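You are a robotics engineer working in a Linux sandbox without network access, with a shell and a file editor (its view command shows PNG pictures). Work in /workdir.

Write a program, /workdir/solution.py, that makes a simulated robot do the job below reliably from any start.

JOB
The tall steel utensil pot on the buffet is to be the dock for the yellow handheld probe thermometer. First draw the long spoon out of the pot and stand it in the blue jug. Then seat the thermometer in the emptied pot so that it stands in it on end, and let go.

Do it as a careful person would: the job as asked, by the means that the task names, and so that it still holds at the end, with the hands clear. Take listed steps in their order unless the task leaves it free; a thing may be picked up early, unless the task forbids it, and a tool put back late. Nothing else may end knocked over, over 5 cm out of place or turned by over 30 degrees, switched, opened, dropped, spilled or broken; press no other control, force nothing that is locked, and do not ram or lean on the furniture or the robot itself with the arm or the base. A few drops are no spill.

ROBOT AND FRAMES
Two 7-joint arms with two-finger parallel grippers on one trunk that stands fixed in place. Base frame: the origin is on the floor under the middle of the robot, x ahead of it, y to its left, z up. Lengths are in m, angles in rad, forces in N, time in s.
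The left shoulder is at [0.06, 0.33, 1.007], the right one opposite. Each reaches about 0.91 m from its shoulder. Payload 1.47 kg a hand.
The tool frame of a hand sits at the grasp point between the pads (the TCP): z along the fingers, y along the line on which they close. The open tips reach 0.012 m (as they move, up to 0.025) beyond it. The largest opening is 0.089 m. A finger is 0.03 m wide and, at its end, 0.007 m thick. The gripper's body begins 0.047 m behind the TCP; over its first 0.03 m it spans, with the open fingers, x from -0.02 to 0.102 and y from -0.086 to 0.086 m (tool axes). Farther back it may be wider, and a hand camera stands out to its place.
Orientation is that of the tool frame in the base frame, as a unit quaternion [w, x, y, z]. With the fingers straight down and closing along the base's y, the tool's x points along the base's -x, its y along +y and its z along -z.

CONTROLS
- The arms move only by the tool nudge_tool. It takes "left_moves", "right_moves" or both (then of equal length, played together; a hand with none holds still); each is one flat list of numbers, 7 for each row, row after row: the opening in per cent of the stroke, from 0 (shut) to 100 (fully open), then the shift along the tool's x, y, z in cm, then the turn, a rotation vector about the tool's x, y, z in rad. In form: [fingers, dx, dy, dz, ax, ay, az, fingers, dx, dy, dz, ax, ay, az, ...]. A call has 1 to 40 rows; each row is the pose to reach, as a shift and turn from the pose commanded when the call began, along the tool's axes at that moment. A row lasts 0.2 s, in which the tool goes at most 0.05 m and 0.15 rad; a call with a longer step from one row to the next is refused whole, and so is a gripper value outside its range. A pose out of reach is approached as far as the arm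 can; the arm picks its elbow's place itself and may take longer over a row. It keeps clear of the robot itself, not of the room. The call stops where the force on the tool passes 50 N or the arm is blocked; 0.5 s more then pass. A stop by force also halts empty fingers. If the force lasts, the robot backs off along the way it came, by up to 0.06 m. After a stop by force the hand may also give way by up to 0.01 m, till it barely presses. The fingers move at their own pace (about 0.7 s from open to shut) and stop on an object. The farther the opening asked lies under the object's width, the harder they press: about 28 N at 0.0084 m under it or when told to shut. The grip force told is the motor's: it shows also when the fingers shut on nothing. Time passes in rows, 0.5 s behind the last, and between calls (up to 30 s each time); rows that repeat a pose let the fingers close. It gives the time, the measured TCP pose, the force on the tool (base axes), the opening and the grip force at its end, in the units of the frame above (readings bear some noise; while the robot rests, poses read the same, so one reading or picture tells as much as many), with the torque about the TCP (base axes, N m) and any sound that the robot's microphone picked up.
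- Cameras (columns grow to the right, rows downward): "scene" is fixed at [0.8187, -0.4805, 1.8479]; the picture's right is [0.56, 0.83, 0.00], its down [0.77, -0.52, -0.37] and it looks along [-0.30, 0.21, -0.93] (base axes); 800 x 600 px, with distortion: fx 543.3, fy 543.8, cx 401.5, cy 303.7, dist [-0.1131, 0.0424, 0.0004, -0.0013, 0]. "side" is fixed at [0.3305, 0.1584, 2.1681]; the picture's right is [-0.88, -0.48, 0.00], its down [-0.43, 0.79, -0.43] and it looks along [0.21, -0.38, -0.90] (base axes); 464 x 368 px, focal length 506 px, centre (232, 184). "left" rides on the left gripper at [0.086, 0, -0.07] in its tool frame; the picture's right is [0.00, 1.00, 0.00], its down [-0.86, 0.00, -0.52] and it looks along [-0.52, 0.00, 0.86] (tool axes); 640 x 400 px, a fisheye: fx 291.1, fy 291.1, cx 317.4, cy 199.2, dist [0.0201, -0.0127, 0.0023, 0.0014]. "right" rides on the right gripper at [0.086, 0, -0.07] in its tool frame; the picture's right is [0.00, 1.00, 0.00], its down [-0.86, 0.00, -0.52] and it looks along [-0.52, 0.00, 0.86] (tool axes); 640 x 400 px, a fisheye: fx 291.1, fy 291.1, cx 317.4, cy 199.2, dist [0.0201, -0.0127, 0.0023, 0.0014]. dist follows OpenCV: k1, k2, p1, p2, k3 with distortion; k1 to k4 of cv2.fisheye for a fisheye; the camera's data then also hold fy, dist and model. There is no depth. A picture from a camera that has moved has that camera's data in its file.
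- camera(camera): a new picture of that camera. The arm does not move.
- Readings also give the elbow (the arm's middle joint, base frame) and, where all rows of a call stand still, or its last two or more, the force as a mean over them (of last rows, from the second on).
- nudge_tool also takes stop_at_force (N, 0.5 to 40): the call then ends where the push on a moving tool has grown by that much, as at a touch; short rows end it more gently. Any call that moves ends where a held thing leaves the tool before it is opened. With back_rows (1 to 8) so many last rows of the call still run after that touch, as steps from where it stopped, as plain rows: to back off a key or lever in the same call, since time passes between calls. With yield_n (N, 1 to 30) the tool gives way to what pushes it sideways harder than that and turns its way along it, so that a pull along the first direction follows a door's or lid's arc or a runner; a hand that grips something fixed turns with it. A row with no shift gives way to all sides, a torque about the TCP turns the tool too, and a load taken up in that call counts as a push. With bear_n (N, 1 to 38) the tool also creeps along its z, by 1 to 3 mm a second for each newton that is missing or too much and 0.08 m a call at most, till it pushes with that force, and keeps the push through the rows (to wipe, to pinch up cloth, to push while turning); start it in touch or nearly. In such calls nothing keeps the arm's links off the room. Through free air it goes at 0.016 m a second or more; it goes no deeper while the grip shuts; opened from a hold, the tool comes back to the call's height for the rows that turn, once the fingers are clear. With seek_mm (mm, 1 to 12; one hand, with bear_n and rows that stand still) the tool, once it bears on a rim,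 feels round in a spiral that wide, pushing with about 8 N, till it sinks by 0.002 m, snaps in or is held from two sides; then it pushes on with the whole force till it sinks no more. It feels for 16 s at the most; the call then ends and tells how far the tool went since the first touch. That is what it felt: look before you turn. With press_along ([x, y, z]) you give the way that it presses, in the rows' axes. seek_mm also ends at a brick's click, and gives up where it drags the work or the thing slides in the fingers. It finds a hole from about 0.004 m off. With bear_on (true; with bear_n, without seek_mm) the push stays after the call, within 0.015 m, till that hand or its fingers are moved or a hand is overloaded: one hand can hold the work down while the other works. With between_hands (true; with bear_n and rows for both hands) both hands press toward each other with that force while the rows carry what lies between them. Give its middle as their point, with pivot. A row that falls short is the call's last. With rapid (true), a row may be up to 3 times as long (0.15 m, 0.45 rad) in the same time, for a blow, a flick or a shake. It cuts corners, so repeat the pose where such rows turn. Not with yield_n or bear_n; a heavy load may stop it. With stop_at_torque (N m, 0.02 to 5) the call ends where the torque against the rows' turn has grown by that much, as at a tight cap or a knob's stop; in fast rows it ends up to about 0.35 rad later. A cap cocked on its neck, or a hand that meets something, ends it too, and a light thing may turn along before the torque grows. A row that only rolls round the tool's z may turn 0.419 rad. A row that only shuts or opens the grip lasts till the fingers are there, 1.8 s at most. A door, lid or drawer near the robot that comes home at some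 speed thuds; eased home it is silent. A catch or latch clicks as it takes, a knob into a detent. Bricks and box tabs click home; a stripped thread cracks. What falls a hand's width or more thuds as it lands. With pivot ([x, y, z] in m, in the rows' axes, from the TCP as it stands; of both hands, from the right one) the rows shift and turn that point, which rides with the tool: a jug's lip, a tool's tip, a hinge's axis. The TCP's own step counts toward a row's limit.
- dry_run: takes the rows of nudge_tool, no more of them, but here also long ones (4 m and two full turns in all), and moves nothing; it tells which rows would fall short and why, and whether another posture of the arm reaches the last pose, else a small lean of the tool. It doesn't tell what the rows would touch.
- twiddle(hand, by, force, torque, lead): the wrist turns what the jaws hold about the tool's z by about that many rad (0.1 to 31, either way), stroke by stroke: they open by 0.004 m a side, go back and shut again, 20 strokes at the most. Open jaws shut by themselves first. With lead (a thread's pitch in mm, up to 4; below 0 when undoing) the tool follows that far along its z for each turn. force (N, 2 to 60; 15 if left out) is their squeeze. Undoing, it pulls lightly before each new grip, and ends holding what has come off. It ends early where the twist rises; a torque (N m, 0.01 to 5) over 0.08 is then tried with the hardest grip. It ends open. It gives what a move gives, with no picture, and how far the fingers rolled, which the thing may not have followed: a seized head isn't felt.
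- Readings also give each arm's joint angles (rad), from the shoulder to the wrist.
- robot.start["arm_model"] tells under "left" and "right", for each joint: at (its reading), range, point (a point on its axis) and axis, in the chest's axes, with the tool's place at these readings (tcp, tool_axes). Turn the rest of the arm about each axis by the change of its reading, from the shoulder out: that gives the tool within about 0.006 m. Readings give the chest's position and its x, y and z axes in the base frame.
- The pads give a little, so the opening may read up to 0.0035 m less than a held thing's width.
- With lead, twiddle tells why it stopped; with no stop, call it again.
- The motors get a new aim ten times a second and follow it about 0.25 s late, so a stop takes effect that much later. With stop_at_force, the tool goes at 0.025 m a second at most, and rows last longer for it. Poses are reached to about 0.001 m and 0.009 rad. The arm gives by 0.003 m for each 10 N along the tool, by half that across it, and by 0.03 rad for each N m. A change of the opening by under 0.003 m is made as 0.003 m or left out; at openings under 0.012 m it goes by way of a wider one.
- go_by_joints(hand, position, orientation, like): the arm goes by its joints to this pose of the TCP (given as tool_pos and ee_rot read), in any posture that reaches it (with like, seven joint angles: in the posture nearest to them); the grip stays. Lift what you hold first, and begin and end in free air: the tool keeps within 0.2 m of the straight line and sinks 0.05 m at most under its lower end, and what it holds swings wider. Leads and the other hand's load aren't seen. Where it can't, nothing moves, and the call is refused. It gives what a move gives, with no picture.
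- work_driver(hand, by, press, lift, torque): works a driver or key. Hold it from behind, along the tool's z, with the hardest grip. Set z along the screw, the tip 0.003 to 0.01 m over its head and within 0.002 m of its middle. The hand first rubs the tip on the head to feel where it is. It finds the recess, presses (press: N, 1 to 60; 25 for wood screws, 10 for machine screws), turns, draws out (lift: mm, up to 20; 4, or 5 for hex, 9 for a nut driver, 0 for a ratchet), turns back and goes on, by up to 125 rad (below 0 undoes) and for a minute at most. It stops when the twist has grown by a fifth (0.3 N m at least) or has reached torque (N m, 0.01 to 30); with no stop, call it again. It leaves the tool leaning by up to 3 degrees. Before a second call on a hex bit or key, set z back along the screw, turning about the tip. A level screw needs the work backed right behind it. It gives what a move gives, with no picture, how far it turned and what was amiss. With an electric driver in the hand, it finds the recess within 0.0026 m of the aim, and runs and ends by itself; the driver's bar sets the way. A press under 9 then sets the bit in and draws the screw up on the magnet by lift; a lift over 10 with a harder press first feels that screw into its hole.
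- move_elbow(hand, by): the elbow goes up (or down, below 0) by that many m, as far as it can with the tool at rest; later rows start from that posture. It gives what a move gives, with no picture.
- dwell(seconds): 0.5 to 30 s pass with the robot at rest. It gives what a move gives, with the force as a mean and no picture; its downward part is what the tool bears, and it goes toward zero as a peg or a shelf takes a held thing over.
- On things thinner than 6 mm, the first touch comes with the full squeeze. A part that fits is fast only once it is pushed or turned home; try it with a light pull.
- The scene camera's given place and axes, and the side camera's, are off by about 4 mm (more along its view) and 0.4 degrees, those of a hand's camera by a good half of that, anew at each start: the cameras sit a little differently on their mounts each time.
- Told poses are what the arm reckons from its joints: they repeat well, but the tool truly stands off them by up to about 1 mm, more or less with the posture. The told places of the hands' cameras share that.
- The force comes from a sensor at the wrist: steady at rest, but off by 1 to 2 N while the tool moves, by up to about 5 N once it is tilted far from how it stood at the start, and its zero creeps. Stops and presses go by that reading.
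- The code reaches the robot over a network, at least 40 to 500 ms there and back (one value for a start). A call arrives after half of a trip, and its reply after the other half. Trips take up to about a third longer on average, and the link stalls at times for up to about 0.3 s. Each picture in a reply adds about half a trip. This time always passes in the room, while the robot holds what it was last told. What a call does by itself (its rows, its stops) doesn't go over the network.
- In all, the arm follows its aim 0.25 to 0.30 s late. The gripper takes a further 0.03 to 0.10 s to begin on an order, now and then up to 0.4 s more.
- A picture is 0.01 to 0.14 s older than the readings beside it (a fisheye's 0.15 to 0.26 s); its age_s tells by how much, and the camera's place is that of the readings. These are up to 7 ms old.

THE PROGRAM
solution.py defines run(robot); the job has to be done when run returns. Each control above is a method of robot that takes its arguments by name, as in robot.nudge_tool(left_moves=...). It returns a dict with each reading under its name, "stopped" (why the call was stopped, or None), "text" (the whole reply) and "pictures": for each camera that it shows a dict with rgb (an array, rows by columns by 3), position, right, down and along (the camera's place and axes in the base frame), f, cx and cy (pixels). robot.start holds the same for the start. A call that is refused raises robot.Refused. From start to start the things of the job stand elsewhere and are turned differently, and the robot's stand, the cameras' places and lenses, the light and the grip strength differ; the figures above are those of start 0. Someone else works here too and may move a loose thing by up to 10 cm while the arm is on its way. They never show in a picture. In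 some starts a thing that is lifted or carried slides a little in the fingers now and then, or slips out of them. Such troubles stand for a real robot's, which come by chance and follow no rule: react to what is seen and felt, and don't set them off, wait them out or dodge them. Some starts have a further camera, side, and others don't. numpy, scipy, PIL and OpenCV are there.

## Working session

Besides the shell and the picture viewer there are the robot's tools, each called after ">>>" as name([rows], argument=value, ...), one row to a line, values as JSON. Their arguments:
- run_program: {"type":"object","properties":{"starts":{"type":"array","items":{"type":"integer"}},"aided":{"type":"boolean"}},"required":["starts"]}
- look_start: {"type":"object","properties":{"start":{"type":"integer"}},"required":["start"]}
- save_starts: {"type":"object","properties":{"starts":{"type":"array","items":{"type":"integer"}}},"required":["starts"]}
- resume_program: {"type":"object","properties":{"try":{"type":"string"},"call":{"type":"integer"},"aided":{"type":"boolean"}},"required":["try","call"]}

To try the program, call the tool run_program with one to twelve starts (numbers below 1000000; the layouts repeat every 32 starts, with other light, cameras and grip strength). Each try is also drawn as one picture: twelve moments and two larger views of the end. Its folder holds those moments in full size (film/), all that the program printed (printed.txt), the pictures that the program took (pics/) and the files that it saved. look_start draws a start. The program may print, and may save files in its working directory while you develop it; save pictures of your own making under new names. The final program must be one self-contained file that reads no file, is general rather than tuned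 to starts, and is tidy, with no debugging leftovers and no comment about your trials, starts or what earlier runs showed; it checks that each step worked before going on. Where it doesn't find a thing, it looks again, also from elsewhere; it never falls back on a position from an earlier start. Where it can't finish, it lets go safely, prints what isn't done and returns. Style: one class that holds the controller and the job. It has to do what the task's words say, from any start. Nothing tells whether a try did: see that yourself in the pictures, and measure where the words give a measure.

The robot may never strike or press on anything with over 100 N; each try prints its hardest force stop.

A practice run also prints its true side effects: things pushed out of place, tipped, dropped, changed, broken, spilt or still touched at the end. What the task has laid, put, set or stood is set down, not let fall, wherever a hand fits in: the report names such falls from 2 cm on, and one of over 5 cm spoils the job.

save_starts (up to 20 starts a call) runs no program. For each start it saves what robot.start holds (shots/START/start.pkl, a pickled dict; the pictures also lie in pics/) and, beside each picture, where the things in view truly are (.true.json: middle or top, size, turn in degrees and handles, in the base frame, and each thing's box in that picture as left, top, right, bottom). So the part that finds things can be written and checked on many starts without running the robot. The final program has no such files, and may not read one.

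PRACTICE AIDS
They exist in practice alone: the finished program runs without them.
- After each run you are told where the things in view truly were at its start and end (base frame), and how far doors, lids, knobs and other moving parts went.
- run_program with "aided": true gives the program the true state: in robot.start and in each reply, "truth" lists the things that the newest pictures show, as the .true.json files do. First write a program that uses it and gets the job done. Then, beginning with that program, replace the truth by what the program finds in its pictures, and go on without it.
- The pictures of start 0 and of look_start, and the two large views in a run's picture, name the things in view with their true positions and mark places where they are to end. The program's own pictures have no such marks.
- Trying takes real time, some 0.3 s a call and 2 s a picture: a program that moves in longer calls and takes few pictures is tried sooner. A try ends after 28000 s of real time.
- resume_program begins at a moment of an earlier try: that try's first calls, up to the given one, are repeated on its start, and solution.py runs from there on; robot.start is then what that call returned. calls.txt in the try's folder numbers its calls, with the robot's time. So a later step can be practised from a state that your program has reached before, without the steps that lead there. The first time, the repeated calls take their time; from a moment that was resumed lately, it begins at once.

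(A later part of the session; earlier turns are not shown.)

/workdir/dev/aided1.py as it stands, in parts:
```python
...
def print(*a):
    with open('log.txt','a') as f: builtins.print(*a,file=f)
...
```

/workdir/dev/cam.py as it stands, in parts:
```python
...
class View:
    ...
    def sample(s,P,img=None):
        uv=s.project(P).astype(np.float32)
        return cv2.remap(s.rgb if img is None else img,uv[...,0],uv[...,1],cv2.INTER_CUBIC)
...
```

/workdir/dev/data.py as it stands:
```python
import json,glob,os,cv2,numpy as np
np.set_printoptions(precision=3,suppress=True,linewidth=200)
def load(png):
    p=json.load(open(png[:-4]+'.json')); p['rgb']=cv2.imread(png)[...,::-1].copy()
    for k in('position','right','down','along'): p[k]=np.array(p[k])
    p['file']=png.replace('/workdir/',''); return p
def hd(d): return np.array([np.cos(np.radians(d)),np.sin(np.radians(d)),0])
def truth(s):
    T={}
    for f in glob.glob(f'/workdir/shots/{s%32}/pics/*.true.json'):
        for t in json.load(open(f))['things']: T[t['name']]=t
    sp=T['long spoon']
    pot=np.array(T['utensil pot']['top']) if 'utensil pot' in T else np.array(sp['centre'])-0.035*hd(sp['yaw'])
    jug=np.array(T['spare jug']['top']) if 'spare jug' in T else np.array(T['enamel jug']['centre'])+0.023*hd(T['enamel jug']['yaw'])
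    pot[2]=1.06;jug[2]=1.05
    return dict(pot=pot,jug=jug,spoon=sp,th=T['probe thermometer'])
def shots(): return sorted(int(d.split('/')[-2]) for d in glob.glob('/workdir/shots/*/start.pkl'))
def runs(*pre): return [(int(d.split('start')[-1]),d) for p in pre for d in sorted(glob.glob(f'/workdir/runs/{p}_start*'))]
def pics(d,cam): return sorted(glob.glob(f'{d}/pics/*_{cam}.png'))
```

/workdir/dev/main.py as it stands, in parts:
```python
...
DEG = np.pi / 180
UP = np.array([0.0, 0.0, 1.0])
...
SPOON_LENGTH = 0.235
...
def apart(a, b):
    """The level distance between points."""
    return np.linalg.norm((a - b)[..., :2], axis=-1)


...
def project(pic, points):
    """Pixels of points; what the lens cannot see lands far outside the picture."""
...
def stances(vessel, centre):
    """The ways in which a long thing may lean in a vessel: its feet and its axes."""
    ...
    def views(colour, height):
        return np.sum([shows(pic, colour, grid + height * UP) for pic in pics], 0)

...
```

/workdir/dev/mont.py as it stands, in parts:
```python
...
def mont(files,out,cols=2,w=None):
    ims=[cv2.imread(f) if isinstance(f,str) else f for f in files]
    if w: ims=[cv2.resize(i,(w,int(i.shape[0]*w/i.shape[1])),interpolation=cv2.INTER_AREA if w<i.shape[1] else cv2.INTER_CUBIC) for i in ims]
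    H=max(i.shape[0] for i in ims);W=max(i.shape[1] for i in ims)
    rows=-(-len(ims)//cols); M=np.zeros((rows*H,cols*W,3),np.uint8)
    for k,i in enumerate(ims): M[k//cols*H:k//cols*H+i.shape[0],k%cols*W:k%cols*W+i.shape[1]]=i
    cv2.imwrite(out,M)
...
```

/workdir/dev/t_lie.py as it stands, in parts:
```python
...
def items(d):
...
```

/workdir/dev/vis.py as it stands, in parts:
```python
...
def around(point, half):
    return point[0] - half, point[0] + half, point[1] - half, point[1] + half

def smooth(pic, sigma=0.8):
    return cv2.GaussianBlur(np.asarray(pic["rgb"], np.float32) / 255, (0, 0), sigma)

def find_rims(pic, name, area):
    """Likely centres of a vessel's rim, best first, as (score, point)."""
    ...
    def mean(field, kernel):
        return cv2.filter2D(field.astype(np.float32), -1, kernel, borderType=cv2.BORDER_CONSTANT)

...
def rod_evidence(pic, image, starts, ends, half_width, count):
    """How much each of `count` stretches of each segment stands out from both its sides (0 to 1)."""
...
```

>>> run_program(starts=[28,60,5,21,10,4,26,29], aided=true)

```text
start 28: the program ran to its end; ended at 172 s after 166 calls; force stops 0; side effects: none; picture: runs/033_start28/film.png
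truly, at the start (base frame, m): long spoon middle [0.819, -0.026, 1.02], turned -151.0 degrees; spare jug top [0.446, -0.148, 0.905], turned -52.0 degrees; probe thermometer middle [0.396, -0.269, 0.909], turned 9.0 degrees; utensil pot top [0.85, -0.009, 0.904], turned -171.0 degrees; margarine tub lid middle [0.468, 0.169, 0.961], turned -66.0 degrees; enamel jug middle [0.432, -0.13, 0.975], turned -52.0 degrees; thermometer button middle [0.312, -0.283, 0.921], slid to -0.0 (shut 0.0, open 0.003); cheese slice middle [0.349, 0.189, 0.927], turned 66.0 degrees; margarine tub middle [0.468, 0.169, 0.933], turned -66.0 degrees; cream cheese tub lid middle [0.468, 0.264, 0.981], turned -75.0 degrees; cheese slice middle [0.351, 0.187, 0.918], turned -12.0 degrees; cheese slice middle [0.361, 0.2, 0.921], turned 14.0 degrees; cheese slice middle [0.349, 0.209, 0.924], turned 40.0 degrees; cheese slice middle [0.353, 0.187, 0.909], turned -90.0 degrees; cheese slice middle [0.347, 0.207, 0.915], turned -38.0 degrees; cheese slice middle [0.36, 0.204, 0.912], turned -64.0 degrees
truly, at the end (base frame, m): long spoon middle [0.459, -0.114, 1.021], turned -115.0 degrees; spare jug top [0.446, -0.148, 0.905], turned -52.0 degrees; probe thermometer middle [0.396, -0.269, 0.909], turned 9.0 degrees; utensil pot top [0.85, -0.009, 0.904], turned -171.0 degrees; enamel jug middle [0.432, -0.13, 0.975], turned -52.0 degrees; thermometer button middle [0.312, -0.283, 0.921], slid to -0.0 (shut 0.0, open 0.003); cream cheese tub lid middle [0.468, 0.264, 0.981], turned -75.0 degrees; jam pouch middle [0.591, -0.239, 0.977], turned -96.0 degrees; cheese slice middle [0.349, 0.189, 0.927], turned 66.0 degrees; cheese slice middle [0.349, 0.209, 0.924], turned 40.0 degrees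; margarine tub lid middle [0.468, 0.169, 0.961], turned -66.0 degrees; cheese slice middle [0.361, 0.2, 0.921], turned 14.0 degrees; cheese slice middle [0.351, 0.187, 0.918], turned -12.0 degrees; cheese slice middle [0.347, 0.207, 0.915], turned -38.0 degrees; cheese slice middle [0.36, 0.204, 0.912], turned -64.0 degrees; cheese slice middle [0.353, 0.187, 0.909], turned -90.0 degrees
truly, parts that move: thermometer button slides from 0 (shut) to 3 (open) mm: -0 at the start, -0 to -0 on the way, -0 at the end; bread tongs arm turns from 0 (shut) to 14 (open) degrees: -0 at the start, -0 to -0 on the way, -0 at the end; toaster lever slides from 0 (shut) to 76 (open) mm: -0 at the start, -0 to -0 on the way, -0 at the end; toaster browning dial turns from 0 (shut) to 250 (open) degrees: 100 at the start, 100 to 100 on the way, 100 at the end; toaster cancel button slides from 0 (shut) to 2 (open) mm: -0 at the start, -0 to -0 on the way, -0 at the end

start 60: the program ran to its end; ended at 199 s after 166 calls; force stops 0; side effects: none; picture: runs/033_start60/film.png
truly, at the start (base frame, m): long spoon middle [0.819, -0.026, 1.02], turned -151.0 degrees; spare jug top [0.446, -0.148, 0.905], turned -52.0 degrees; probe thermometer middle [0.396, -0.269, 0.909], turned 9.0 degrees; utensil pot top [0.85, -0.009, 0.904], turned -171.0 degrees; margarine tub lid middle [0.468, 0.169, 0.961], turned -66.0 degrees; enamel jug middle [0.432, -0.13, 0.975], turned -52.0 degrees; cream cheese tub lid middle [0.468, 0.264, 0.981], turned -75.0 degrees; cheese slice middle [0.349, 0.189, 0.927], turned 66.0 degrees; margarine tub middle [0.468, 0.169, 0.933], turned -66.0 degrees; cheese slice middle [0.351, 0.187, 0.918], turned -12.0 degrees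; cheese slice middle [0.361, 0.2, 0.921], turned 14.0 degrees; cheese slice middle [0.349, 0.209, 0.924], turned 40.0 degrees; thermometer button middle [0.312, -0.283, 0.921], slid to -0.0 (shut 0.0, open 0.003); cheese slice middle [0.353, 0.187, 0.909], turned -90.0 degrees; cheese slice middle [0.347, 0.207, 0.915], turned -38.0 degrees; cheese slice middle [0.36, 0.204, 0.912], turned -64.0 degrees
truly, at the end (base frame, m): long spoon middle [0.459, -0.115, 1.021], turned -115.0 degrees; spare jug top [0.446, -0.148, 0.905], turned -52.0 degrees; probe thermometer middle [0.396, -0.269, 0.909], turned 9.0 degrees; utensil pot top [0.85, -0.009, 0.904], turned -171.0 degrees; enamel jug middle [0.432, -0.13, 0.975], turned -52.0 degrees; thermometer button middle [0.312, -0.283, 0.921], slid to -0.0 (shut 0.0, open 0.003); cream cheese tub lid middle [0.468, 0.264, 0.981], turned -75.0 degrees; jam pouch middle [0.591, -0.239, 0.977], turned -96.0 degrees; cheese slice middle [0.349, 0.189, 0.927], turned 66.0 degrees; cheese slice middle [0.349, 0.209, 0.924], turned 40.0 degrees; margarine tub lid middle [0.468, 0.169, 0.961], turned -66.0 degrees; cheese slice middle [0.361, 0.2, 0.921], turned 14.0 degrees; cheese slice middle [0.351, 0.187, 0.918], turned -12.0 degrees; cheese slice middle [0.347, 0.207, 0.915], turned -38.0 degrees; cheese slice middle [0.36, 0.204, 0.912], turned -64.0 degrees; cheese slice middle [0.353, 0.187, 0.909], turned -90.0 degrees
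truly, parts that move: thermometer button slides from 0 (shut) to 3 (open) mm: -0 at the start, -0 to -0 on the way, -0 at the end; toaster lever slides from 0 (shut) to 76 (open) mm: -0 at the start, -0 to -0 on the way, -0 at the end; toaster cancel button slides from 0 (shut) to 2 (open) mm: -0 at the start, -0 to -0 on the way, -0 at the end; toaster browning dial turns from 0 (shut) to 250 (open) degrees: 100 at the start, 100 to 100 on the way, 100 at the end; bread tongs arm turns from 0 (shut) to 14 (open) degrees: -0 at the start, -0 to -0 on the way, -0 at the end

start 5: the program ran to its end; ended at 214 s after 166 calls; force stops 0; side effects: none; picture: runs/033_start5/film.png
truly, at the start (base frame, m): long spoon middle [0.781, -0.31, 1.02], turned -143.0 degrees; spare jug top [0.518, -0.107, 0.905], turned 122.0 degrees; probe thermometer middle [0.282, -0.49, 0.909], turned 91.0 degrees; utensil pot top [0.809, -0.289, 0.904], turned -163.0 degrees; margarine tub lid middle [0.418, 0.119, 0.961], turned -66.0 degrees; thermometer button middle [0.283, -0.575, 0.921], slid to -0.0 (shut 0.0, open 0.003); cheese slice middle [0.299, 0.139, 0.927], turned 66.0 degrees; margarine tub middle [0.418, 0.119, 0.933], turned -66.0 degrees; cheese slice middle [0.301, 0.137, 0.918], turned -12.0 degrees; cheese slice middle [0.311, 0.15, 0.921], turned 14.0 degrees; bread tongs middle [0.506, -0.442, 0.907], turned -5.0 degrees; cheese slice middle [0.299, 0.159, 0.924], turned 40.0 degrees; cream cheese tub lid middle [0.418, 0.214, 0.981], turned -75.0 degrees; cheese slice middle [0.303, 0.137, 0.909], turned -90.0 degrees; enamel jug middle [0.53, -0.126, 0.975], turned 122.0 degrees; cheese slice middle [0.297, 0.157, 0.915], turned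 -38.0 degrees
truly, at the end (base frame, m): long spoon middle [0.541, -0.08, 1.021], turned -132.0 degrees; spare jug top [0.518, -0.107, 0.905], turned 122.0 degrees; probe thermometer middle [0.282, -0.49, 0.909], turned 91.0 degrees; utensil pot top [0.809, -0.289, 0.904], turned -163.0 degrees; thermometer button middle [0.283, -0.575, 0.921], slid to -0.0 (shut 0.0, open 0.003); cream cheese tub lid middle [0.418, 0.214, 0.981], turned -75.0 degrees; cake cover middle [0.486, -0.674, 0.984], turned -132.0 degrees; toaster oven temperature dial middle [0.303, -0.855, 1.059], turned to 0.0 degrees (shut 0.0, open 270.0); margarine tub lid middle [0.418, 0.119, 0.961], turned -66.0 degrees; banana bread piece middle [0.446, -0.679, 0.925], turned -133.0 degrees; cheese slice middle [0.299, 0.159, 0.924], turned 40.0 degrees; cheese slice middle [0.299, 0.139, 0.927], turned 66.0 degrees; cream cheese tub middle [0.418, 0.214, 0.943], turned -75.0 degrees; banana bread piece middle [0.406, -0.724, 0.925], turned -136.0 degrees; cheese slice middle [0.311, 0.15, 0.921], turned 14.0 degrees; banana bread piece middle [0.487, -0.635, 0.925], turned -135.0 degrees
truly, parts that move: thermometer button slides from 0 (shut) to 3 (open) mm: -0 at the start, -0 to -0 on the way, -0 at the end; bread tongs arm turns from 0 (shut) to 14 (open) degrees: -0 at the start, -0 to -0 on the way, -0 at the end; bread box lid turns from 0 (shut) to 88 (open) degrees: -0 at the start, -0 to -0 on the way, -0 at the end; toaster browning dial turns from 0 (shut) to 250 (open) degrees: 100 at the start, 100 to 100 on the way, 100 at the end; toaster lever slides from 0 (shut) to 76 (open) mm: -0 at the start, -0 to -0 on the way, -0 at the end; toaster cancel button slides from 0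 (shut) to 2 (open) mm: -0 at the start, -0 to -0 on the way, -0 at the end; toaster oven temperature dial turns from 0 (shut) to 270 (open) degrees: 0 at the start, 0 to 0 on the way, 0 at the end; toaster oven timer dial turns from 0 (shut) to 270 (open) degrees: -0 at the start, -0 to -0 on the way, -0 at the end

start 21: the program ran to its end; ended at 185 s after 166 calls; force stops 0; side effects: none; picture: runs/033_start21/film.png
truly, at the start (base frame, m): long spoon middle [0.737, -0.218, 1.02], turned -148.0 degrees; spare jug top [0.313, -0.143, 0.905], turned -127.0 degrees; probe thermometer middle [0.27, -0.365, 0.909], turned -86.0 degrees; utensil pot top [0.766, -0.199, 0.904], turned -167.0 degrees; enamel jug middle [0.327, -0.125, 0.975], turned -127.0 degrees; margarine tub lid middle [0.418, 0.119, 0.961], turned -66.0 degrees; bread tongs middle [0.506, -0.442, 0.907], turned -5.0 degrees; cake cover middle [0.486, -0.674, 0.984], turned -132.0 degrees; bread tongs arm middle [0.511, -0.423, 0.907], turned to -0.0 degrees (shut 0.0, open 14.0); cheese slice middle [0.299, 0.139, 0.927], turned 66.0 degrees; banana bread piece middle [0.527, -0.59, 0.925], turned -131.0 degrees; margarine tub middle [0.418, 0.119, 0.933], turned -66.0 degrees; cheese slice middle [0.301, 0.137, 0.918], turned -12.0 degrees; banana bread piece middle [0.487, -0.635, 0.925], turned -135.0 degrees; cheese slice middle [0.311, 0.15, 0.921], turned 14.0 degrees; cheese slice middle [0.299, 0.159, 0.924], turned 40.0 degrees
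truly, at the end (base frame, m): long spoon middle [0.314, -0.106, 1.021], turned -89.0 degrees; spare jug top [0.313, -0.143, 0.905], turned -127.0 degrees; probe thermometer middle [0.27, -0.365, 0.909], turned -86.0 degrees; utensil pot top [0.766, -0.199, 0.904], turned -168.0 degrees; enamel jug middle [0.327, -0.125, 0.975], turned -127.0 degrees; thermometer button middle [0.264, -0.28, 0.921], slid to -0.0 (shut 0.0, open 0.003); jam pouch middle [0.541, -0.288, 0.977], turned -96.0 degrees; cream cheese tub lid middle [0.418, 0.214, 0.981], turned -75.0 degrees; jam pouch middle [0.593, -0.288, 0.977], turned -96.0 degrees; margarine tub lid middle [0.418, 0.119, 0.961], turned -66.0 degrees; cheese slice middle [0.299, 0.159, 0.924], turned 40.0 degrees; cheese slice middle [0.299, 0.139, 0.927], turned 66.0 degrees; cream cheese tub middle [0.418, 0.214, 0.943], turned -75.0 degrees; cheese slice middle [0.311, 0.15, 0.921], turned 14.0 degrees; bread tongs arm middle [0.511, -0.423, 0.907], turned to -0.0 degrees (shut 0.0, open 14.0); bread tongs middle [0.506, -0.442, 0.907], turned -5.0 degrees
truly, parts that move: bread tongs arm turns from 0 (shut) to 14 (open) degrees: -0 at the start, -0 to -0 on the way, -0 at the end; thermometer button slides from 0 (shut) to 3 (open) mm: -0 at the start, -0 to -0 on the way, -0 at the end; toaster browning dial turns from 0 (shut) to 250 (open) degrees: 100 at the start, 100 to 100 on the way, 100 at the end; toaster cancel button slides from 0 (shut) to 2 (open) mm: -0 at the start, -0 to -0 on the way, -0 at the end; bread box lid turns from 0 (shut) to 88 (open) degrees: -0 at the start, -0 to -0 on the way, -0 at the end; toaster lever slides from 0 (shut) to 76 (open) mm: -0 at the start, -0 to -0 on the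 way, -0 at the end

start 10: the program ran to its end; ended at 163 s after 166 calls; force stops 0; side effects: none; picture: runs/033_start10/film.png
truly, at the start (base frame, m): long spoon middle [0.668, -0.107, 1.02], turned -174.0 degrees; spare jug top [0.453, -0.207, 0.905], turned 12.0 degrees; probe thermometer middle [0.387, -0.416, 0.909], turned -173.0 degrees; utensil pot top [0.703, -0.103, 0.904], turned 166.0 degrees; napkin wad middle [0.384, 0.506, 0.983], turned -90.0 degrees; napkin wad middle [0.384, 0.523, 0.98], turned -90.0 degrees; napkin wad middle [0.384, 0.54, 0.977], turned -90.0 degrees; enamel jug middle [0.431, -0.211, 0.975], turned 12.0 degrees; napkin wad middle [0.384, 0.558, 0.974], turned -90.0 degrees; napkin holder middle [0.384, 0.532, 0.97], turned -90.0 degrees; thermometer button middle [0.472, -0.405, 0.921], slid to -0.0 (shut 0.0, open 0.003); jam pouch middle [0.591, -0.339, 0.977], turned -96.0 degrees; sugar sachet middle [0.529, 0.551, 0.972], turned -89.0 degrees; sugar sachet middle [0.529, 0.551, 0.967], turned -90.0 degrees; sugar sachet middle [0.529, 0.551, 0.962], turned -89.0 degrees; sugar sachet middle [0.529, 0.551, 0.957], turned -89.0 degrees
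truly, at the end (base frame, m): long spoon middle [0.471, -0.177, 1.021], turned -121.0 degrees; spare jug top [0.453, -0.207, 0.905], turned 12.0 degrees; probe thermometer middle [0.387, -0.416, 0.909], turned -173.0 degrees; utensil pot top [0.703, -0.103, 0.904], turned 166.0 degrees; thermometer button middle [0.472, -0.405, 0.921], slid to -0.0 (shut 0.0, open 0.003); enamel jug middle [0.431, -0.211, 0.975], turned 12.0 degrees; jam pouch middle [0.591, -0.339, 0.977], turned -96.0 degrees; napkin wad middle [0.384, 0.506, 0.983], turned -90.0 degrees; napkin wad middle [0.384, 0.523, 0.98], turned -90.0 degrees; napkin wad middle [0.384, 0.54, 0.977], turned -90.0 degrees; napkin wad middle [0.384, 0.558, 0.974], turned -90.0 degrees; jam pouch middle [0.643, -0.339, 0.977], turned -96.0 degrees; bread tongs middle [0.556, -0.492, 0.907], turned -5.0 degrees; bread tongs arm middle [0.561, -0.473, 0.907], turned to -0.0 degrees (shut 0.0, open 14.0); napkin holder middle [0.384, 0.532, 0.97], turned -90.0 degrees; wooden caddy middle [0.641, -0.339, 0.93], turned -90.0 degrees
truly, parts that move: thermometer button slides from 0 (shut) to 3 (open) mm: -0 at the start, -0 to -0 on the way, -0 at the end; bread tongs arm turns from 0 (shut) to 14 (open) degrees: -0 at the start, -0 to -0 on the way, -0 at the end; toaster lever slides from 0 (shut) to 76 (open) mm: -0 at the start, -0 to -0 on the way, -0 at the end; toaster browning dial turns from 0 (shut) to 250 (open) degrees: 100 at the start, 100 to 100 on the way, 100 at the end; toaster cancel button slides from 0 (shut) to 2 (open) mm: -0 at the start, -0 to -0 on the way, -0 at the end

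start 4: the program ran to its end; ended at 216 s after 166 calls; force stops 0; side effects: none; picture: runs/033_start4/film.png
truly, at the start (base frame, m): long spoon middle [0.859, -0.121, 1.02], turned 16.0 degrees; spare jug top [0.515, -0.11, 0.905], turned -178.0 degrees; probe thermometer middle [0.344, -0.467, 0.909], turned -92.0 degrees; utensil pot top [0.825, -0.131, 0.904], turned -4.0 degrees; thermometer button middle [0.347, -0.382, 0.921], slid to -0.0 (shut 0.0, open 0.003); enamel jug middle [0.538, -0.109, 0.975], turned -178.0 degrees; margarine tub lid middle [0.468, 0.169, 0.961], turned -66.0 degrees; cheese slice middle [0.349, 0.189, 0.927], turned 66.0 degrees; cheese slice middle [0.351, 0.187, 0.918], turned -12.0 degrees; jam pouch middle [0.591, -0.239, 0.977], turned -96.0 degrees; cheese slice middle [0.361, 0.2, 0.921], turned 14.0 degrees; cheese slice middle [0.349, 0.209, 0.924], turned 40.0 degrees; cheese slice middle [0.353, 0.187, 0.909], turned -90.0 degrees; cheese slice middle [0.347, 0.207, 0.915], turned -38.0 degrees; margarine tub middle [0.468, 0.169, 0.933], turned -66.0 degrees; cheese slice middle [0.36, 0.204, 0.912], turned -64.0 degrees
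truly, at the end (base frame, m): long spoon middle [0.532, -0.079, 1.021], turned 48.0 degrees; spare jug top [0.515, -0.11, 0.905], turned -178.0 degrees; probe thermometer middle [0.344, -0.467, 0.909], turned -92.0 degrees; utensil pot top [0.825, -0.131, 0.904], turned -4.0 degrees; thermometer button middle [0.347, -0.382, 0.921], slid to -0.0 (shut 0.0, open 0.003); cream cheese tub lid middle [0.468, 0.264, 0.981], turned -75.0 degrees; cake cover middle [0.536, -0.624, 0.984], turned -132.0 degrees; cheese slice middle [0.349, 0.189, 0.927], turned 66.0 degrees; cheese slice middle [0.349, 0.209, 0.924], turned 40.0 degrees; bread tongs middle [0.556, -0.392, 0.907], turned -5.0 degrees; margarine tub lid middle [0.468, 0.169, 0.961], turned -66.0 degrees; cheese slice middle [0.361, 0.2, 0.921], turned 14.0 degrees; cheese slice middle [0.351, 0.187, 0.918], turned -12.0 degrees; cheese slice middle [0.347, 0.207, 0.915], turned -38.0 degrees; bread tongs arm middle [0.561, -0.373, 0.907], turned to -0.0 degrees (shut 0.0, open 14.0); cheese slice middle [0.36, 0.204, 0.912], turned -64.0 degrees
truly, parts that move: thermometer button slides from 0 (shut) to 3 (open) mm: -0 at the start, -0 to -0 on the way, -0 at the end; bread tongs arm turns from 0 (shut) to 14 (open) degrees: -0 at the start, -0 to -0 on the way, -0 at the end; toaster cancel button slides from 0 (shut) to 2 (open) mm: -0 at the start, -0 to -0 on the way, -0 at the end; toaster browning dial turns from 0 (shut) to 250 (open) degrees: 100 at the start, 100 to 100 on the way, 100 at the end; bread box lid turns from 0 (shut) to 88 (open) degrees: -0 at the start, -0 to -0 on the way, -0 at the end; toaster lever slides from 0 (shut) to 76 (open) mm: -0 at the start, -0 to -0 on the way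, -0 at the end; toaster oven temperature dial turns from 0 (shut) to 270 (open) degrees: 0 at the start, 0 to 0 on the way, 0 at the end; toaster oven timer dial turns from 0 (shut) to 270 (open) degrees: -0 at the start, -0 to -0 on the way, -0 at the end

start 26: the program ran to its end; ended at 201 s after 166 calls; force stops 0; side effects: none; picture: runs/033_start26/film.png
truly, at the start (base frame, m): long spoon middle [0.882, -0.243, 1.02], turned -29.0 degrees; spare jug top [0.411, -0.008, 0.905], turned 61.0 degrees; probe thermometer middle [0.394, -0.267, 0.909], turned -17.0 degrees; utensil pot top [0.852, -0.226, 0.904], turned -49.0 degrees; thermometer button middle [0.313, -0.243, 0.921], slid to -0.0 (shut 0.0, open 0.003); enamel jug middle [0.4, -0.028, 0.975], turned 61.0 degrees; margarine tub lid middle [0.468, 0.169, 0.961], turned -66.0 degrees; margarine tub middle [0.468, 0.169, 0.933], turned -66.0 degrees; cream cheese tub lid middle [0.468, 0.264, 0.981], turned -75.0 degrees; jam pouch middle [0.591, -0.239, 0.977], turned -96.0 degrees; bread tongs middle [0.556, -0.392, 0.907], turned -5.0 degrees; toaster lever middle [0.71, 0.168, 1.024], slid to -0.0 (shut 0.0, open 0.076); bread tongs arm middle [0.561, -0.373, 0.907], turned to -0.0 degrees (shut 0.0, open 14.0); cheese slice middle [0.349, 0.189, 0.927], turned 66.0 degrees; cheese slice middle [0.351, 0.187, 0.918], turned -12.0 degrees; cheese slice middle [0.361, 0.2, 0.921], turned 14.0 degrees
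truly, at the end (base frame, m): long spoon middle [0.418, 0.027, 1.021], turned 73.0 degrees; spare jug top [0.411, -0.008, 0.905], turned 61.0 degrees; probe thermometer middle [0.394, -0.267, 0.909], turned -17.0 degrees; utensil pot top [0.852, -0.226, 0.904], turned -49.0 degrees; thermometer button middle [0.313, -0.243, 0.921], slid to -0.0 (shut 0.0, open 0.003); enamel jug middle [0.4, -0.028, 0.975], turned 61.0 degrees; cream cheese tub lid middle [0.468, 0.264, 0.981], turned -75.0 degrees; jam pouch middle [0.591, -0.239, 0.977], turned -96.0 degrees; cheese slice middle [0.349, 0.189, 0.927], turned 66.0 degrees; cheese slice middle [0.349, 0.209, 0.924], turned 40.0 degrees; margarine tub lid middle [0.468, 0.169, 0.961], turned -66.0 degrees; cheese slice middle [0.361, 0.2, 0.921], turned 14.0 degrees; cheese slice middle [0.351, 0.187, 0.918], turned -12.0 degrees; cheese slice middle [0.347, 0.207, 0.915], turned -38.0 degrees; cheese slice middle [0.36, 0.204, 0.912], turned -64.0 degrees; cheese slice middle [0.353, 0.187, 0.909], turned -90.0 degrees
truly, parts that move: thermometer button slides from 0 (shut) to 3 (open) mm: -0 at the start, -0 to -0 on the way, -0 at the end; toaster lever slides from 0 (shut) to 76 (open) mm: -0 at the start, -0 to -0 on the way, -0 at the end; bread tongs arm turns from 0 (shut) to 14 (open) degrees: -0 at the start, -0 to -0 on the way, -0 at the end; bread box lid turns from 0 (shut) to 88 (open) degrees: -0 at the start, -0 to -0 on the way, -0 at the end; toaster browning dial turns from 0 (shut) to 250 (open) degrees: 100 at the start, 100 to 100 on the way, 100 at the end; toaster cancel button slides from 0 (shut) to 2 (open) mm: -0 at the start, -0 to -0 on the way, -0 at the end

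start 29: the program ran to its end; ended at 188 s after 166 calls; force stops 0; side effects: none; picture: runs/033_start29/film.png
truly, at the start (base frame, m): long spoon middle [0.596, -0.219, 1.02], turned -100.0 degrees; spare jug top [0.391, -0.185, 0.905], turned 142.0 degrees; probe thermometer middle [0.39, -0.448, 0.909], turned -118.0 degrees; utensil pot top [0.602, -0.185, 0.904], turned -120.0 degrees; enamel jug middle [0.409, -0.199, 0.975], turned 142.0 degrees; thermometer button middle [0.43, -0.373, 0.921], slid to -0.0 (shut 0.0, open 0.003); cheese slice middle [0.349, 0.089, 0.927], turned 66.0 degrees; margarine tub lid middle [0.468, 0.069, 0.961], turned -66.0 degrees; cheese slice middle [0.351, 0.087, 0.918], turned -12.0 degrees; cheese slice middle [0.361, 0.1, 0.921], turned 14.0 degrees; cheese slice middle [0.349, 0.109, 0.924], turned 40.0 degrees; cheese slice middle [0.353, 0.087, 0.909], turned -90.0 degrees; cheese slice middle [0.347, 0.107, 0.915], turned -38.0 degrees; cheese slice middle [0.36, 0.104, 0.912], turned -64.0 degrees; jam pouch middle [0.591, -0.338, 0.977], turned -96.0 degrees; margarine tub middle [0.468, 0.069, 0.933], turned -66.0 degrees
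truly, at the end (base frame, m): long spoon middle [0.397, -0.148, 1.021], turned -110.0 degrees; spare jug top [0.391, -0.185, 0.905], turned 142.0 degrees; probe thermometer middle [0.39, -0.448, 0.909], turned -118.0 degrees; utensil pot top [0.602, -0.185, 0.904], turned -120.0 degrees; thermometer button middle [0.43, -0.373, 0.921], slid to -0.0 (shut 0.0, open 0.003); enamel jug middle [0.409, -0.199, 0.975], turned 142.0 degrees; jam pouch middle [0.591, -0.338, 0.977], turned -96.0 degrees; cream cheese tub lid middle [0.468, 0.164, 0.981], turned -75.0 degrees; bread tongs middle [0.556, -0.492, 0.907], turned -5.0 degrees; bread tongs arm middle [0.561, -0.473, 0.907], turned to -0.0 degrees (shut 0.0, open 14.0); jam pouch middle [0.643, -0.338, 0.977], turned -96.0 degrees; cheese slice middle [0.349, 0.109, 0.924], turned 40.0 degrees; cheese slice middle [0.349, 0.089, 0.927], turned 66.0 degrees; utensil pot middle [0.602, -0.185, 0.98], turned -120.0 degrees; cheese slice middle [0.361, 0.1, 0.921], turned 14.0 degrees; cheese slice middle [0.347, 0.107, 0.915], turned -38.0 degrees
truly, parts that move: thermometer button slides from 0 (shut) to 3 (open) mm: -0 at the start, -0 to -0 on the way, -0 at the end; bread tongs arm turns from 0 (shut) to 14 (open) degrees: -0 at the start, -0 to -0 on the way, -0 at the end; toaster cancel button slides from 0 (shut) to 2 (open) mm: -0 at the start, -0 to -0 on the way, -0 at the end; toaster lever slides from 0 (shut) to 76 (open) mm: -0 at the start, -0 to -0 on the way, -0 at the end; toaster browning dial turns from 0 (shut) to 250 (open) degrees: 100 at the start, 100 to 100 on the way, 100 at the end
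```

```bash
cd /workdir && cp dev/main.py solution.py; cd dev; ls -la ../runs/033_start28/views.pkl; grep -h TROUBLE ../runs/033_*/log.txt; cat > vd.py <<'E'
from data import *; import pickle
def unpack(q):
    p=dict(q); p['rgb']=cv2.imdecode(np.frombuffer(p.pop('png'),np.uint8),1)
    for k in('position','right','down','along'): p[k]=np.array(p[k])
    return p
def sets(pat='033'):
    out={}
    for f in sorted(glob.glob(f'/workdir/runs/{pat}_start*/views.pkl')):
        D=pickle.load(open(f,'rb')); s=int(f.split('start')[1].split('/')[0]); o={}
        for key in ('full','empty'):
            if key in D: o[key]=D[key][0],{k:unpack(v[0]) for k,v in D[key][1].items()}
        if 'survey' in D: o['survey']=[unpack(p) for p in D['survey'][0]],*D['survey'][1:]
        out[s]=o
    return out
E
cat > t_v2.py <<'E'
from vd import *; import main as V; from mont import mont; import sys
S=sets(); ims=[]
for s in map(int,sys.argv[1:]):
    c,P=S[s]['full']
    for k in sorted(P):
        u,v=V.project(P[k],c).astype(int); v=max(v,70); ims.append(np.ascontiguousarray(P[k]['rgb'][v-70:v+90,u-130:u+130,::-1]))
mont(ims,'a.png',5)
E
python3 t_v2.py 28 21
```

```text
-rw-r--r-- 1 agent agent 11976224 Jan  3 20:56 ../runs/033_start28/views.pkl
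```

View /workdir/dev/a.png

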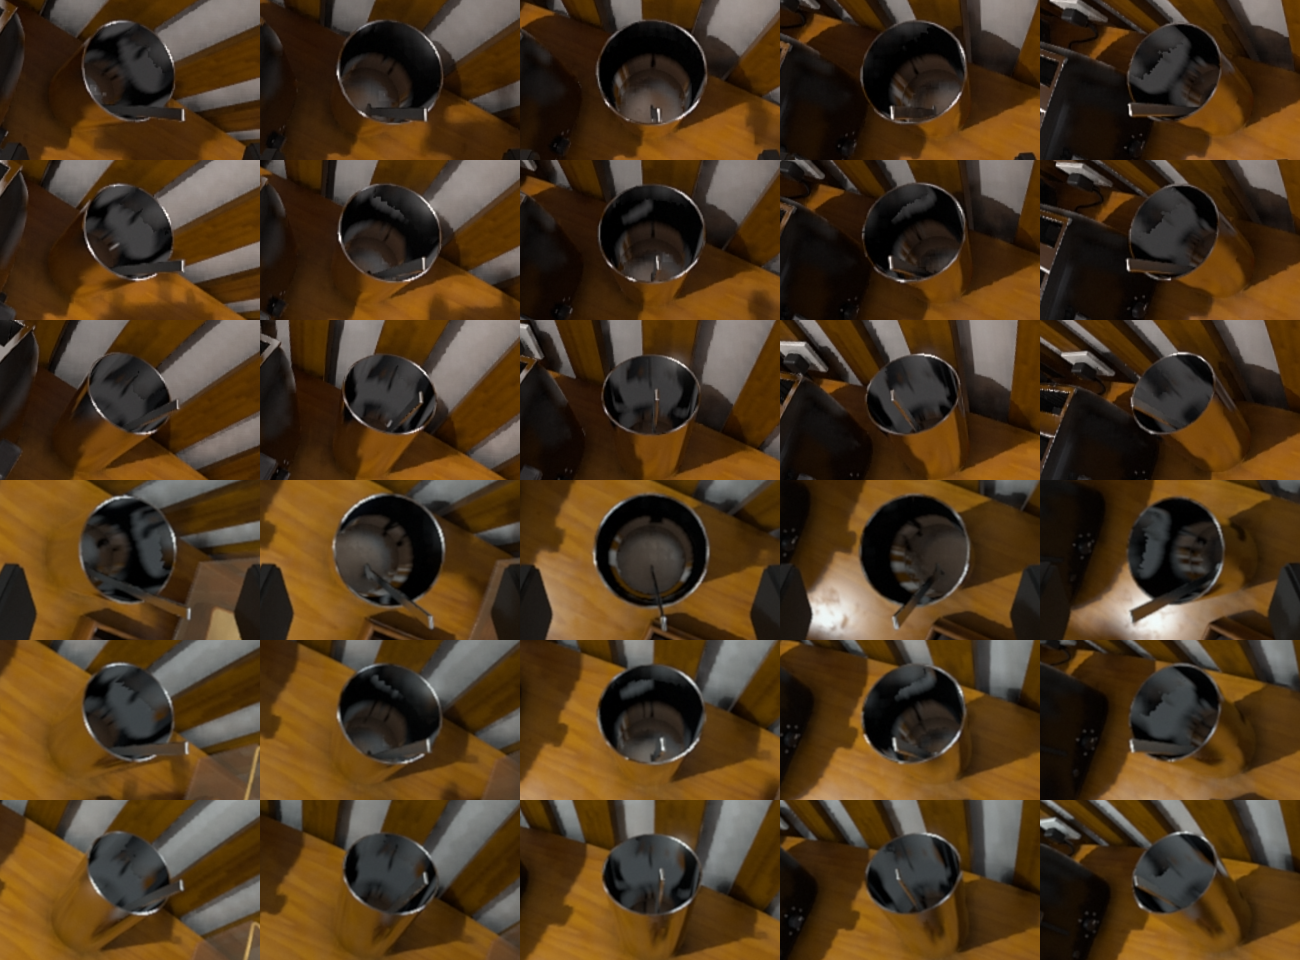

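```bash
cd /workdir/dev; cat > t_v2.py <<'E'
from vd import *; import main as V; from mont import mont; import sys
S=sets(); ims=[]
for s in map(int,sys.argv[1:]):
    c,P=S[s]['full']
    for k in sorted(P)[:5]:
        u,v=V.project(P[k],c).astype(int); v=max(v,100); ims.append(np.ascontiguousarray(P[k]['rgb'][v-100:v+80,u-130:u+130,::-1]))
mont(ims,'a.png',5)
E
python3 t_v2.py 60 5 4 26 29
cat > t_sc.py <<'E'
from vd import *; import main as V; from main import *; import pickle
S=sets(); R={}
for s in S:
  T=truth(s); sp=T['spoon']; ax=hd(sp['yaw'])*np.sin(9*DEG)+UP*np.cos(9*DEG); top=np.array(sp['centre'])+ax*0.1175
  for key in('full','empty'):
    c,P=S[s][key]
    cs={k:find_rims(p,'pot',around(c,.08)) for k,p in P.items()}
    if key=='full': print(s,' '.join('%.2f/%.0f'%(cs[k][0][0],1000*apart(cs[k][0][1],T['pot'])) if cs[k] else '-' for k in sorted(P)))
    c=np.mean([cs[0.04,r][0][1] for r in(-14,0,14)],0)
    feet,axes=stances('pot',c); rods=np.linspace(feet+0.06*axes,feet+(SPOON_LENGTH-.003)*axes,40,axis=1); tops=feet+SPOON_LENGTH*axes
    o={}
    for k,pic in P.items():
        eye=pic['position']; cr=apart(eye+(rods-eye)*(c[2]-eye[2])/(rods[...,2:]-eye[2]),c)-0.05
        off=abs(cr+0.001)>0.005; vis=(rods[...,2]>c[2])|(cr<0)
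        length=apart(project(pic,rods[:,:1]),project(pic,rods[:,-1:]))
        ev=np.mean([rod_evidence(pic,rods,r) for r in(.002,.005)],0)
        g=np.sqrt(smooth(pic)).min(-1); th=cv2.morphologyEx(g,cv2.MORPH_TOPHAT,np.ones((9,9))); gl=sample(pic,cv2.dilate(th,np.ones((3,3))),tops[None])[0]
        o[k]=dict(off=off,vis=vis,ln=np.minimum(length/40,1).astype(np.float16),ev=ev.astype(np.float16),gl=gl)
    R[s,key]=o,apart(tops,top+c-T['pot']),tops
pickle.dump(R,open('/tmp/R.pkl','wb'))
E
time python3 t_sc.py
```

```text
10 0.63/3 0.69/2 0.71/2 0.67/3 0.57/3 0.66/1 0.62/0 0.64/0 0.59/0 0.64/1 0.61/1 0.59/1 0.67/1 0.61/1 0.62/1
21 0.57/3 0.72/2 0.84/3 0.78/3 0.68/4 0.54/3 0.57/2 0.73/1 0.69/2 0.61/3 0.46/4 0.62/3 0.62/2 0.64/2 0.57/2
26 0.57/2 0.70/3 0.81/2 0.71/2 0.62/3 0.58/2 0.62/2 0.65/2 0.62/2 0.63/3 0.44/2 0.60/2 0.53/3 0.54/3 0.56/3
28 0.57/2 0.56/2 0.72/2 0.64/2 0.57/3 0.53/2 0.56/3 0.65/2 0.60/2 0.57/3 0.49/2 0.60/2 0.57/3 0.65/3 0.55/4
29 0.54/2 0.74/2 0.86/4 0.79/4 0.73/4 0.64/4 0.64/4 0.68/4 0.68/4 0.70/5 0.60/6 0.56/6 0.61/4 0.59/5 0.56/6
4 0.54/2 0.71/3 0.85/3 0.77/3 0.65/3 0.55/4 0.58/3 0.65/3 0.67/3 0.59/4 0.51/6 0.56/6 0.60/4 0.56/5 0.56/3
5 0.62/1 0.70/1 0.81/2 0.72/2 0.67/2 0.54/2 0.58/2 0.72/2 0.67/2 0.68/1 0.48/2 0.53/2 0.61/1 0.61/1 0.56/1
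60 0.57/2 0.58/3 0.70/3 0.66/3 0.58/2 0.55/2 0.57/4 0.66/3 0.62/3 0.57/3 0.52/4 0.60/3 0.57/3 0.64/3 0.56/4
real	1m22.805s
user	1m12.156s
sys	0m14.108s
```

View /workdir/dev/a.png

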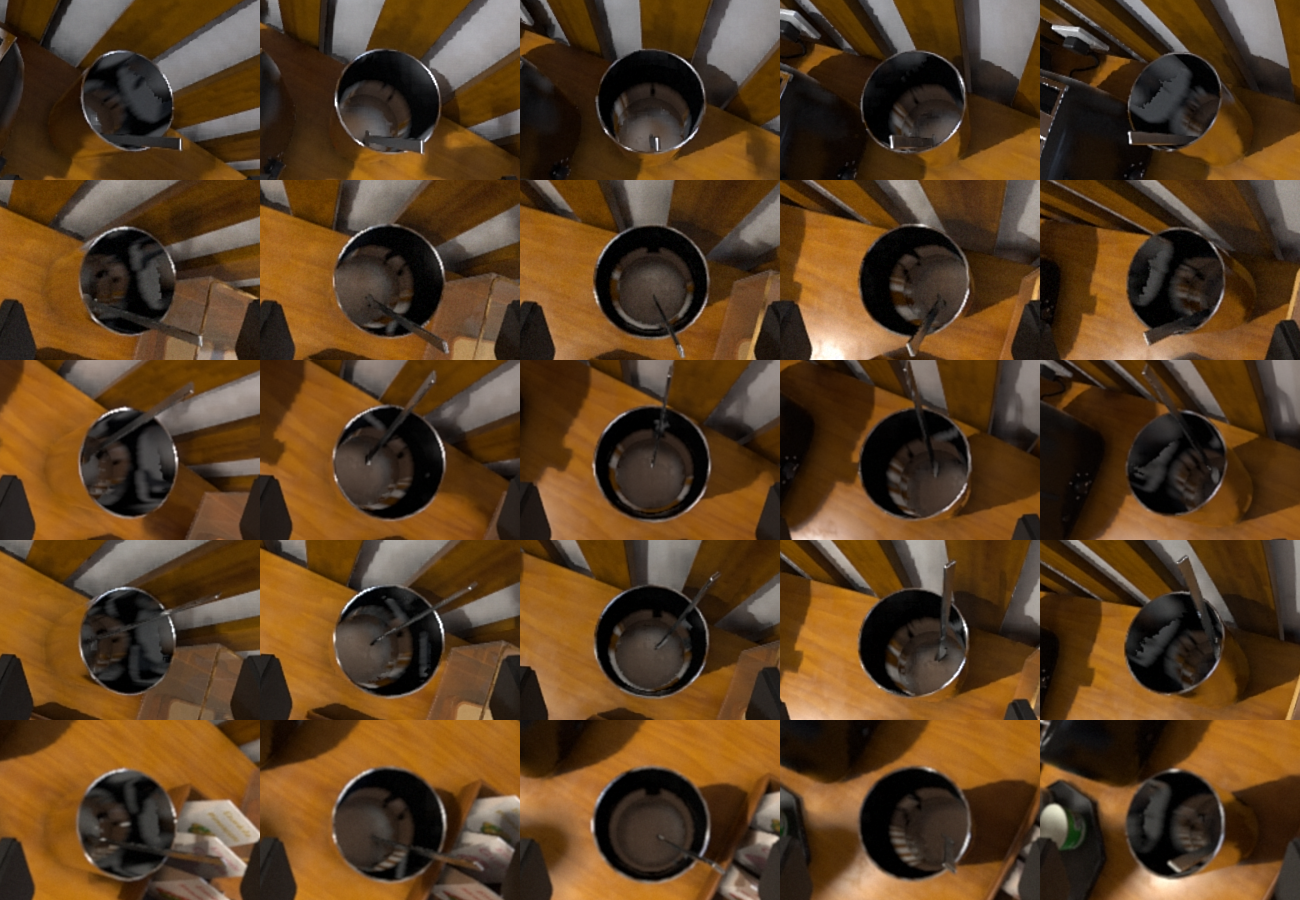

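```bash
cd /workdir/dev; cat > t_sc2.py <<'E'
import pickle,numpy as np
R=pickle.load(open('/tmp/R.pkl','rb')); starts=[28,60,5,21,10,4,26,29]
A,B,C=.04,.12,.19
SETS={'3':[(A,-14),(A,0),(A,14)],'3w':[(A,-28),(A,0),(A,28)],'5':[(A,r) for r in(-28,-14,0,14,28)],
 '4':[(A,-28),(A,0),(A,28),(C,0)],'5x':[(A,-28),(A,0),(A,28),(C,-14),(C,14)],'6':[(A,r) for r in(-28,-14,0,14,28)]+[(C,0)],'4n':[(A,-14),(A,0),(A,14),(C,0)]}
def score(o,ks,mode):
    t=np.array([o[k]['off']*np.float32(o[k]['ln'])*(o[k]['vis'] if 'v' in mode else 1) for k in ks]); e=t*np.float32([o[k]['ev'] for k in ks])
    def m(sl): return e[:,:,sl].mean((0,2))/((t[:,:,sl].mean((0,2))+.5)/1.5 if 'n' in mode else 1)
    s=np.sqrt(m(np.s_[:])*m(np.s_[-8:]))
    if 'g' in mode:
        g=np.array([o[k]['gl'] for k in ks]); g=g/(g+.15); w=np.array([o[k]['off'][:,-1] for k in ks])
        g=((g*w).sum(0)+.25*(1-w).sum(0))/len(ks); s=(s*s*g)**(1/3)
    return s
print(' '*9,*['%-12d'%s for s in starts])
for n,ks in SETS.items():
  for mode in('','v','vn','vg','vng'):
    out=[];tr=[];ph=[];rat=[]
    for s in starts:
        o,e,_=R[s,'full']; sc=score(o,ks,mode); em=score(R[s,'empty'][0],ks,mode).max(); nx=sc[e>.022].max(); t=sc[e<.008].max()
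        out.append('%2.0f/%2.0f/%2.0f %2.0f|'%(100*t,100*nx,100*em,1000*e[sc.argmax()])); tr.append(t);ph.append(em);rat.append(t/nx)
    print('%-3s %-4s'%(n,mode),*out,'%.2f %.2f'%(min(tr)/max(ph),min(rat)))
E
python3 t_sc2.py
```

```text
          28           60           5            21           10           4            26           29          
3        17/23/27 11| 17/23/26 12| 47/27/28  6| 47/19/18  3| 47/26/24  3| 38/25/22  5| 47/27/29  3| 30/18/17  8| 0.57 0.72
3   v    17/23/27 11| 17/23/26 12| 47/27/28  6| 47/19/18  3| 47/26/24  3| 38/25/22  5| 47/27/29  3| 30/18/17  8| 0.57 0.72
3   vn   23/27/34 11| 26/28/35 12| 51/29/30  6| 50/20/23  3| 54/31/28  3| 40/27/29  7| 49/35/34  3| 37/21/23  6| 0.66 0.84
3   vg   22/23/28 95| 24/24/25 113| 53/28/30  2| 53/19/18  3| 49/28/25  3| 41/26/25  3| 51/28/29  3| 35/19/19  6| 0.74 0.98
3   vng  30/25/33  2| 32/26/32  6| 56/29/31  2| 55/20/22  3| 53/31/28  3| 42/26/27  3| 52/30/31  3| 40/19/21  6| 0.89 1.19
3w       16/27/29 30| 19/25/27 52| 39/33/31  2| 48/26/26  3| 41/26/23  3| 32/29/25  8| 32/31/30 12| 29/23/22 10| 0.51 0.58
3w  v    15/27/27 30| 19/25/26 52| 39/32/31  2| 48/26/26  3| 41/25/23  3| 32/29/25  8| 32/31/30 12| 29/23/21 10| 0.49 0.57
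3w  vn   24/32/32 30| 27/32/30 52| 49/34/34  2| 52/28/29  3| 49/29/27  3| 34/30/26  8| 34/34/32 31| 32/26/24 10| 0.72 0.77
3w  vg   25/25/23  6| 25/26/23 96| 46/31/33  2| 51/25/26  3| 46/27/27  3| 32/30/27  8| 36/31/30  3| 30/24/22  2| 0.76 0.96
3w  vng  34/28/25  6| 33/27/25  5| 54/32/34  2| 54/27/28  3| 52/29/31  3| 33/31/27  8| 37/31/32  3| 32/26/24  2| 0.94 1.08
5        16/21/22 55| 18/21/21 56| 35/24/25  2| 44/20/18  3| 39/22/19  3| 35/25/21  2| 35/24/24  3| 26/20/20  6| 0.65 0.77
5   v    16/21/22 55| 18/21/21 56| 35/24/25  2| 44/20/18  3| 39/22/18  3| 35/25/21  2| 35/24/24  3| 26/20/20  6| 0.65 0.77
5   vn   23/24/28 11| 25/26/27 11| 41/26/26  2| 47/23/21  3| 47/24/23  2| 37/26/22  7| 36/26/27  3| 30/24/24  6| 0.84 0.95
5   vg   24/20/25  1| 24/22/24  2| 44/26/26  2| 49/19/19  3| 44/22/21  3| 37/26/23  2| 39/23/23  3| 30/20/20  6| 0.91 1.08
5   vng  30/22/27  1| 31/23/25  2| 49/27/27  2| 51/21/22  3| 49/24/25  2| 38/27/24  2| 40/24/24  3| 33/22/23  6| 1.11 1.34
4        23/29/26 30| 22/24/25 23| 34/30/27  2| 49/23/22  3| 35/25/20  6| 31/25/23 10| 34/25/24  6| 23/22/19 11| 0.84 0.79
4   v    21/27/25 30| 20/24/25 56| 34/28/25  2| 48/23/22  3| 34/25/20  6| 31/25/23 10| 34/25/24  6| 22/22/19 11| 0.80 0.77
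4   vn   31/33/31 30| 31/30/33  2| 42/30/27  2| 54/25/24  3| 41/31/22  3| 32/26/26 10| 35/29/26  6| 27/25/24 13| 0.84 0.95
4   vg   29/25/25  2| 28/23/23  2| 41/26/25  2| 51/23/24  3| 41/24/23  2| 34/24/22  2| 37/25/24  3| 26/21/19  2| 1.04 1.18
4   vng  40/28/28  2| 38/26/27  2| 48/28/26  2| 55/25/25  3| 46/27/25  2| 34/26/23  2| 38/26/24  3| 29/23/22  2| 1.07 1.27
5x       21/28/22 76| 24/29/21 73| 34/23/23  2| 37/22/20  2| 34/22/20  3| 32/22/19  2| 31/25/22 12| 24/20/18  8| 0.91 0.77
5x  v    20/26/20 76| 22/28/20 73| 34/23/23  2| 36/21/20  2| 33/22/20  3| 32/22/18  2| 31/25/21 12| 23/20/18  8| 0.89 0.77
5x  vn   29/30/25 76| 33/32/24  2| 44/27/26  2| 41/24/23  2| 43/25/23  3| 33/24/21  2| 32/29/25 12| 27/23/20  8| 1.05 0.97
5x  vg   29/27/23  2| 30/29/24  2| 40/23/23  2| 43/21/21  2| 40/23/22  2| 34/22/19  2| 35/25/22  1| 29/19/20  2| 1.22 1.04
5x  vng  38/29/24  2| 39/32/26  2| 47/25/27  2| 47/23/23  2| 47/25/24  1| 35/24/22  2| 36/28/24  1| 32/21/21  2| 1.19 1.23
6        19/22/22 30| 19/22/20 56| 33/22/22  2| 45/20/17  3| 35/20/19  3| 37/22/19  2| 35/23/22  3| 22/20/19 12| 0.86 0.86
6   v    18/21/21 30| 18/22/20 56| 33/21/22  2| 45/20/17  3| 35/20/19  3| 37/22/19  2| 35/23/22  3| 22/19/18 12| 0.80 0.82
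6   vn   27/25/25  2| 27/27/25  2| 39/24/24  2| 49/22/20  3| 42/25/21  2| 38/23/21  2| 36/26/25  3| 26/23/22 12| 1.06 1.00
6   vg   26/21/22  2| 27/21/21  2| 42/23/22  2| 49/19/19  3| 39/20/19  2| 37/22/20  2| 40/22/21  3| 25/19/18  6| 1.13 1.26
6   vng  35/24/23  2| 34/23/23  2| 46/24/23  2| 52/21/21  3| 44/23/22  2| 38/23/20  2| 42/24/22  3| 29/21/21  6| 1.24 1.40
4n       21/23/21 11| 23/24/23 36| 40/23/24  2| 48/22/19  3| 41/24/23  6| 38/20/18  5| 44/26/25  3| 23/22/21  8| 0.84 0.93
4n  v    21/22/21 11| 22/23/22 36| 40/23/24  2| 47/22/19  3| 41/24/23  6| 38/20/18  5| 44/26/25  3| 23/21/21 10| 0.83 0.93
4n  vn   30/28/26 11| 31/30/29  6| 45/24/26  2| 52/24/22  3| 46/28/26  6| 40/25/24  2| 46/33/27  3| 31/24/27 12| 1.01 1.04
4n  vg   28/23/23  2| 27/24/21  2| 47/23/24  2| 53/19/18  3| 40/25/22  2| 37/20/20  3| 49/26/24  3| 27/19/19  6| 1.13 1.15
4n  vng  37/26/25  2| 36/28/25  2| 51/24/25  2| 56/22/21  3| 45/28/24  2| 38/25/21  3| 51/28/25  3| 32/21/23  6| 1.26 1.30
```

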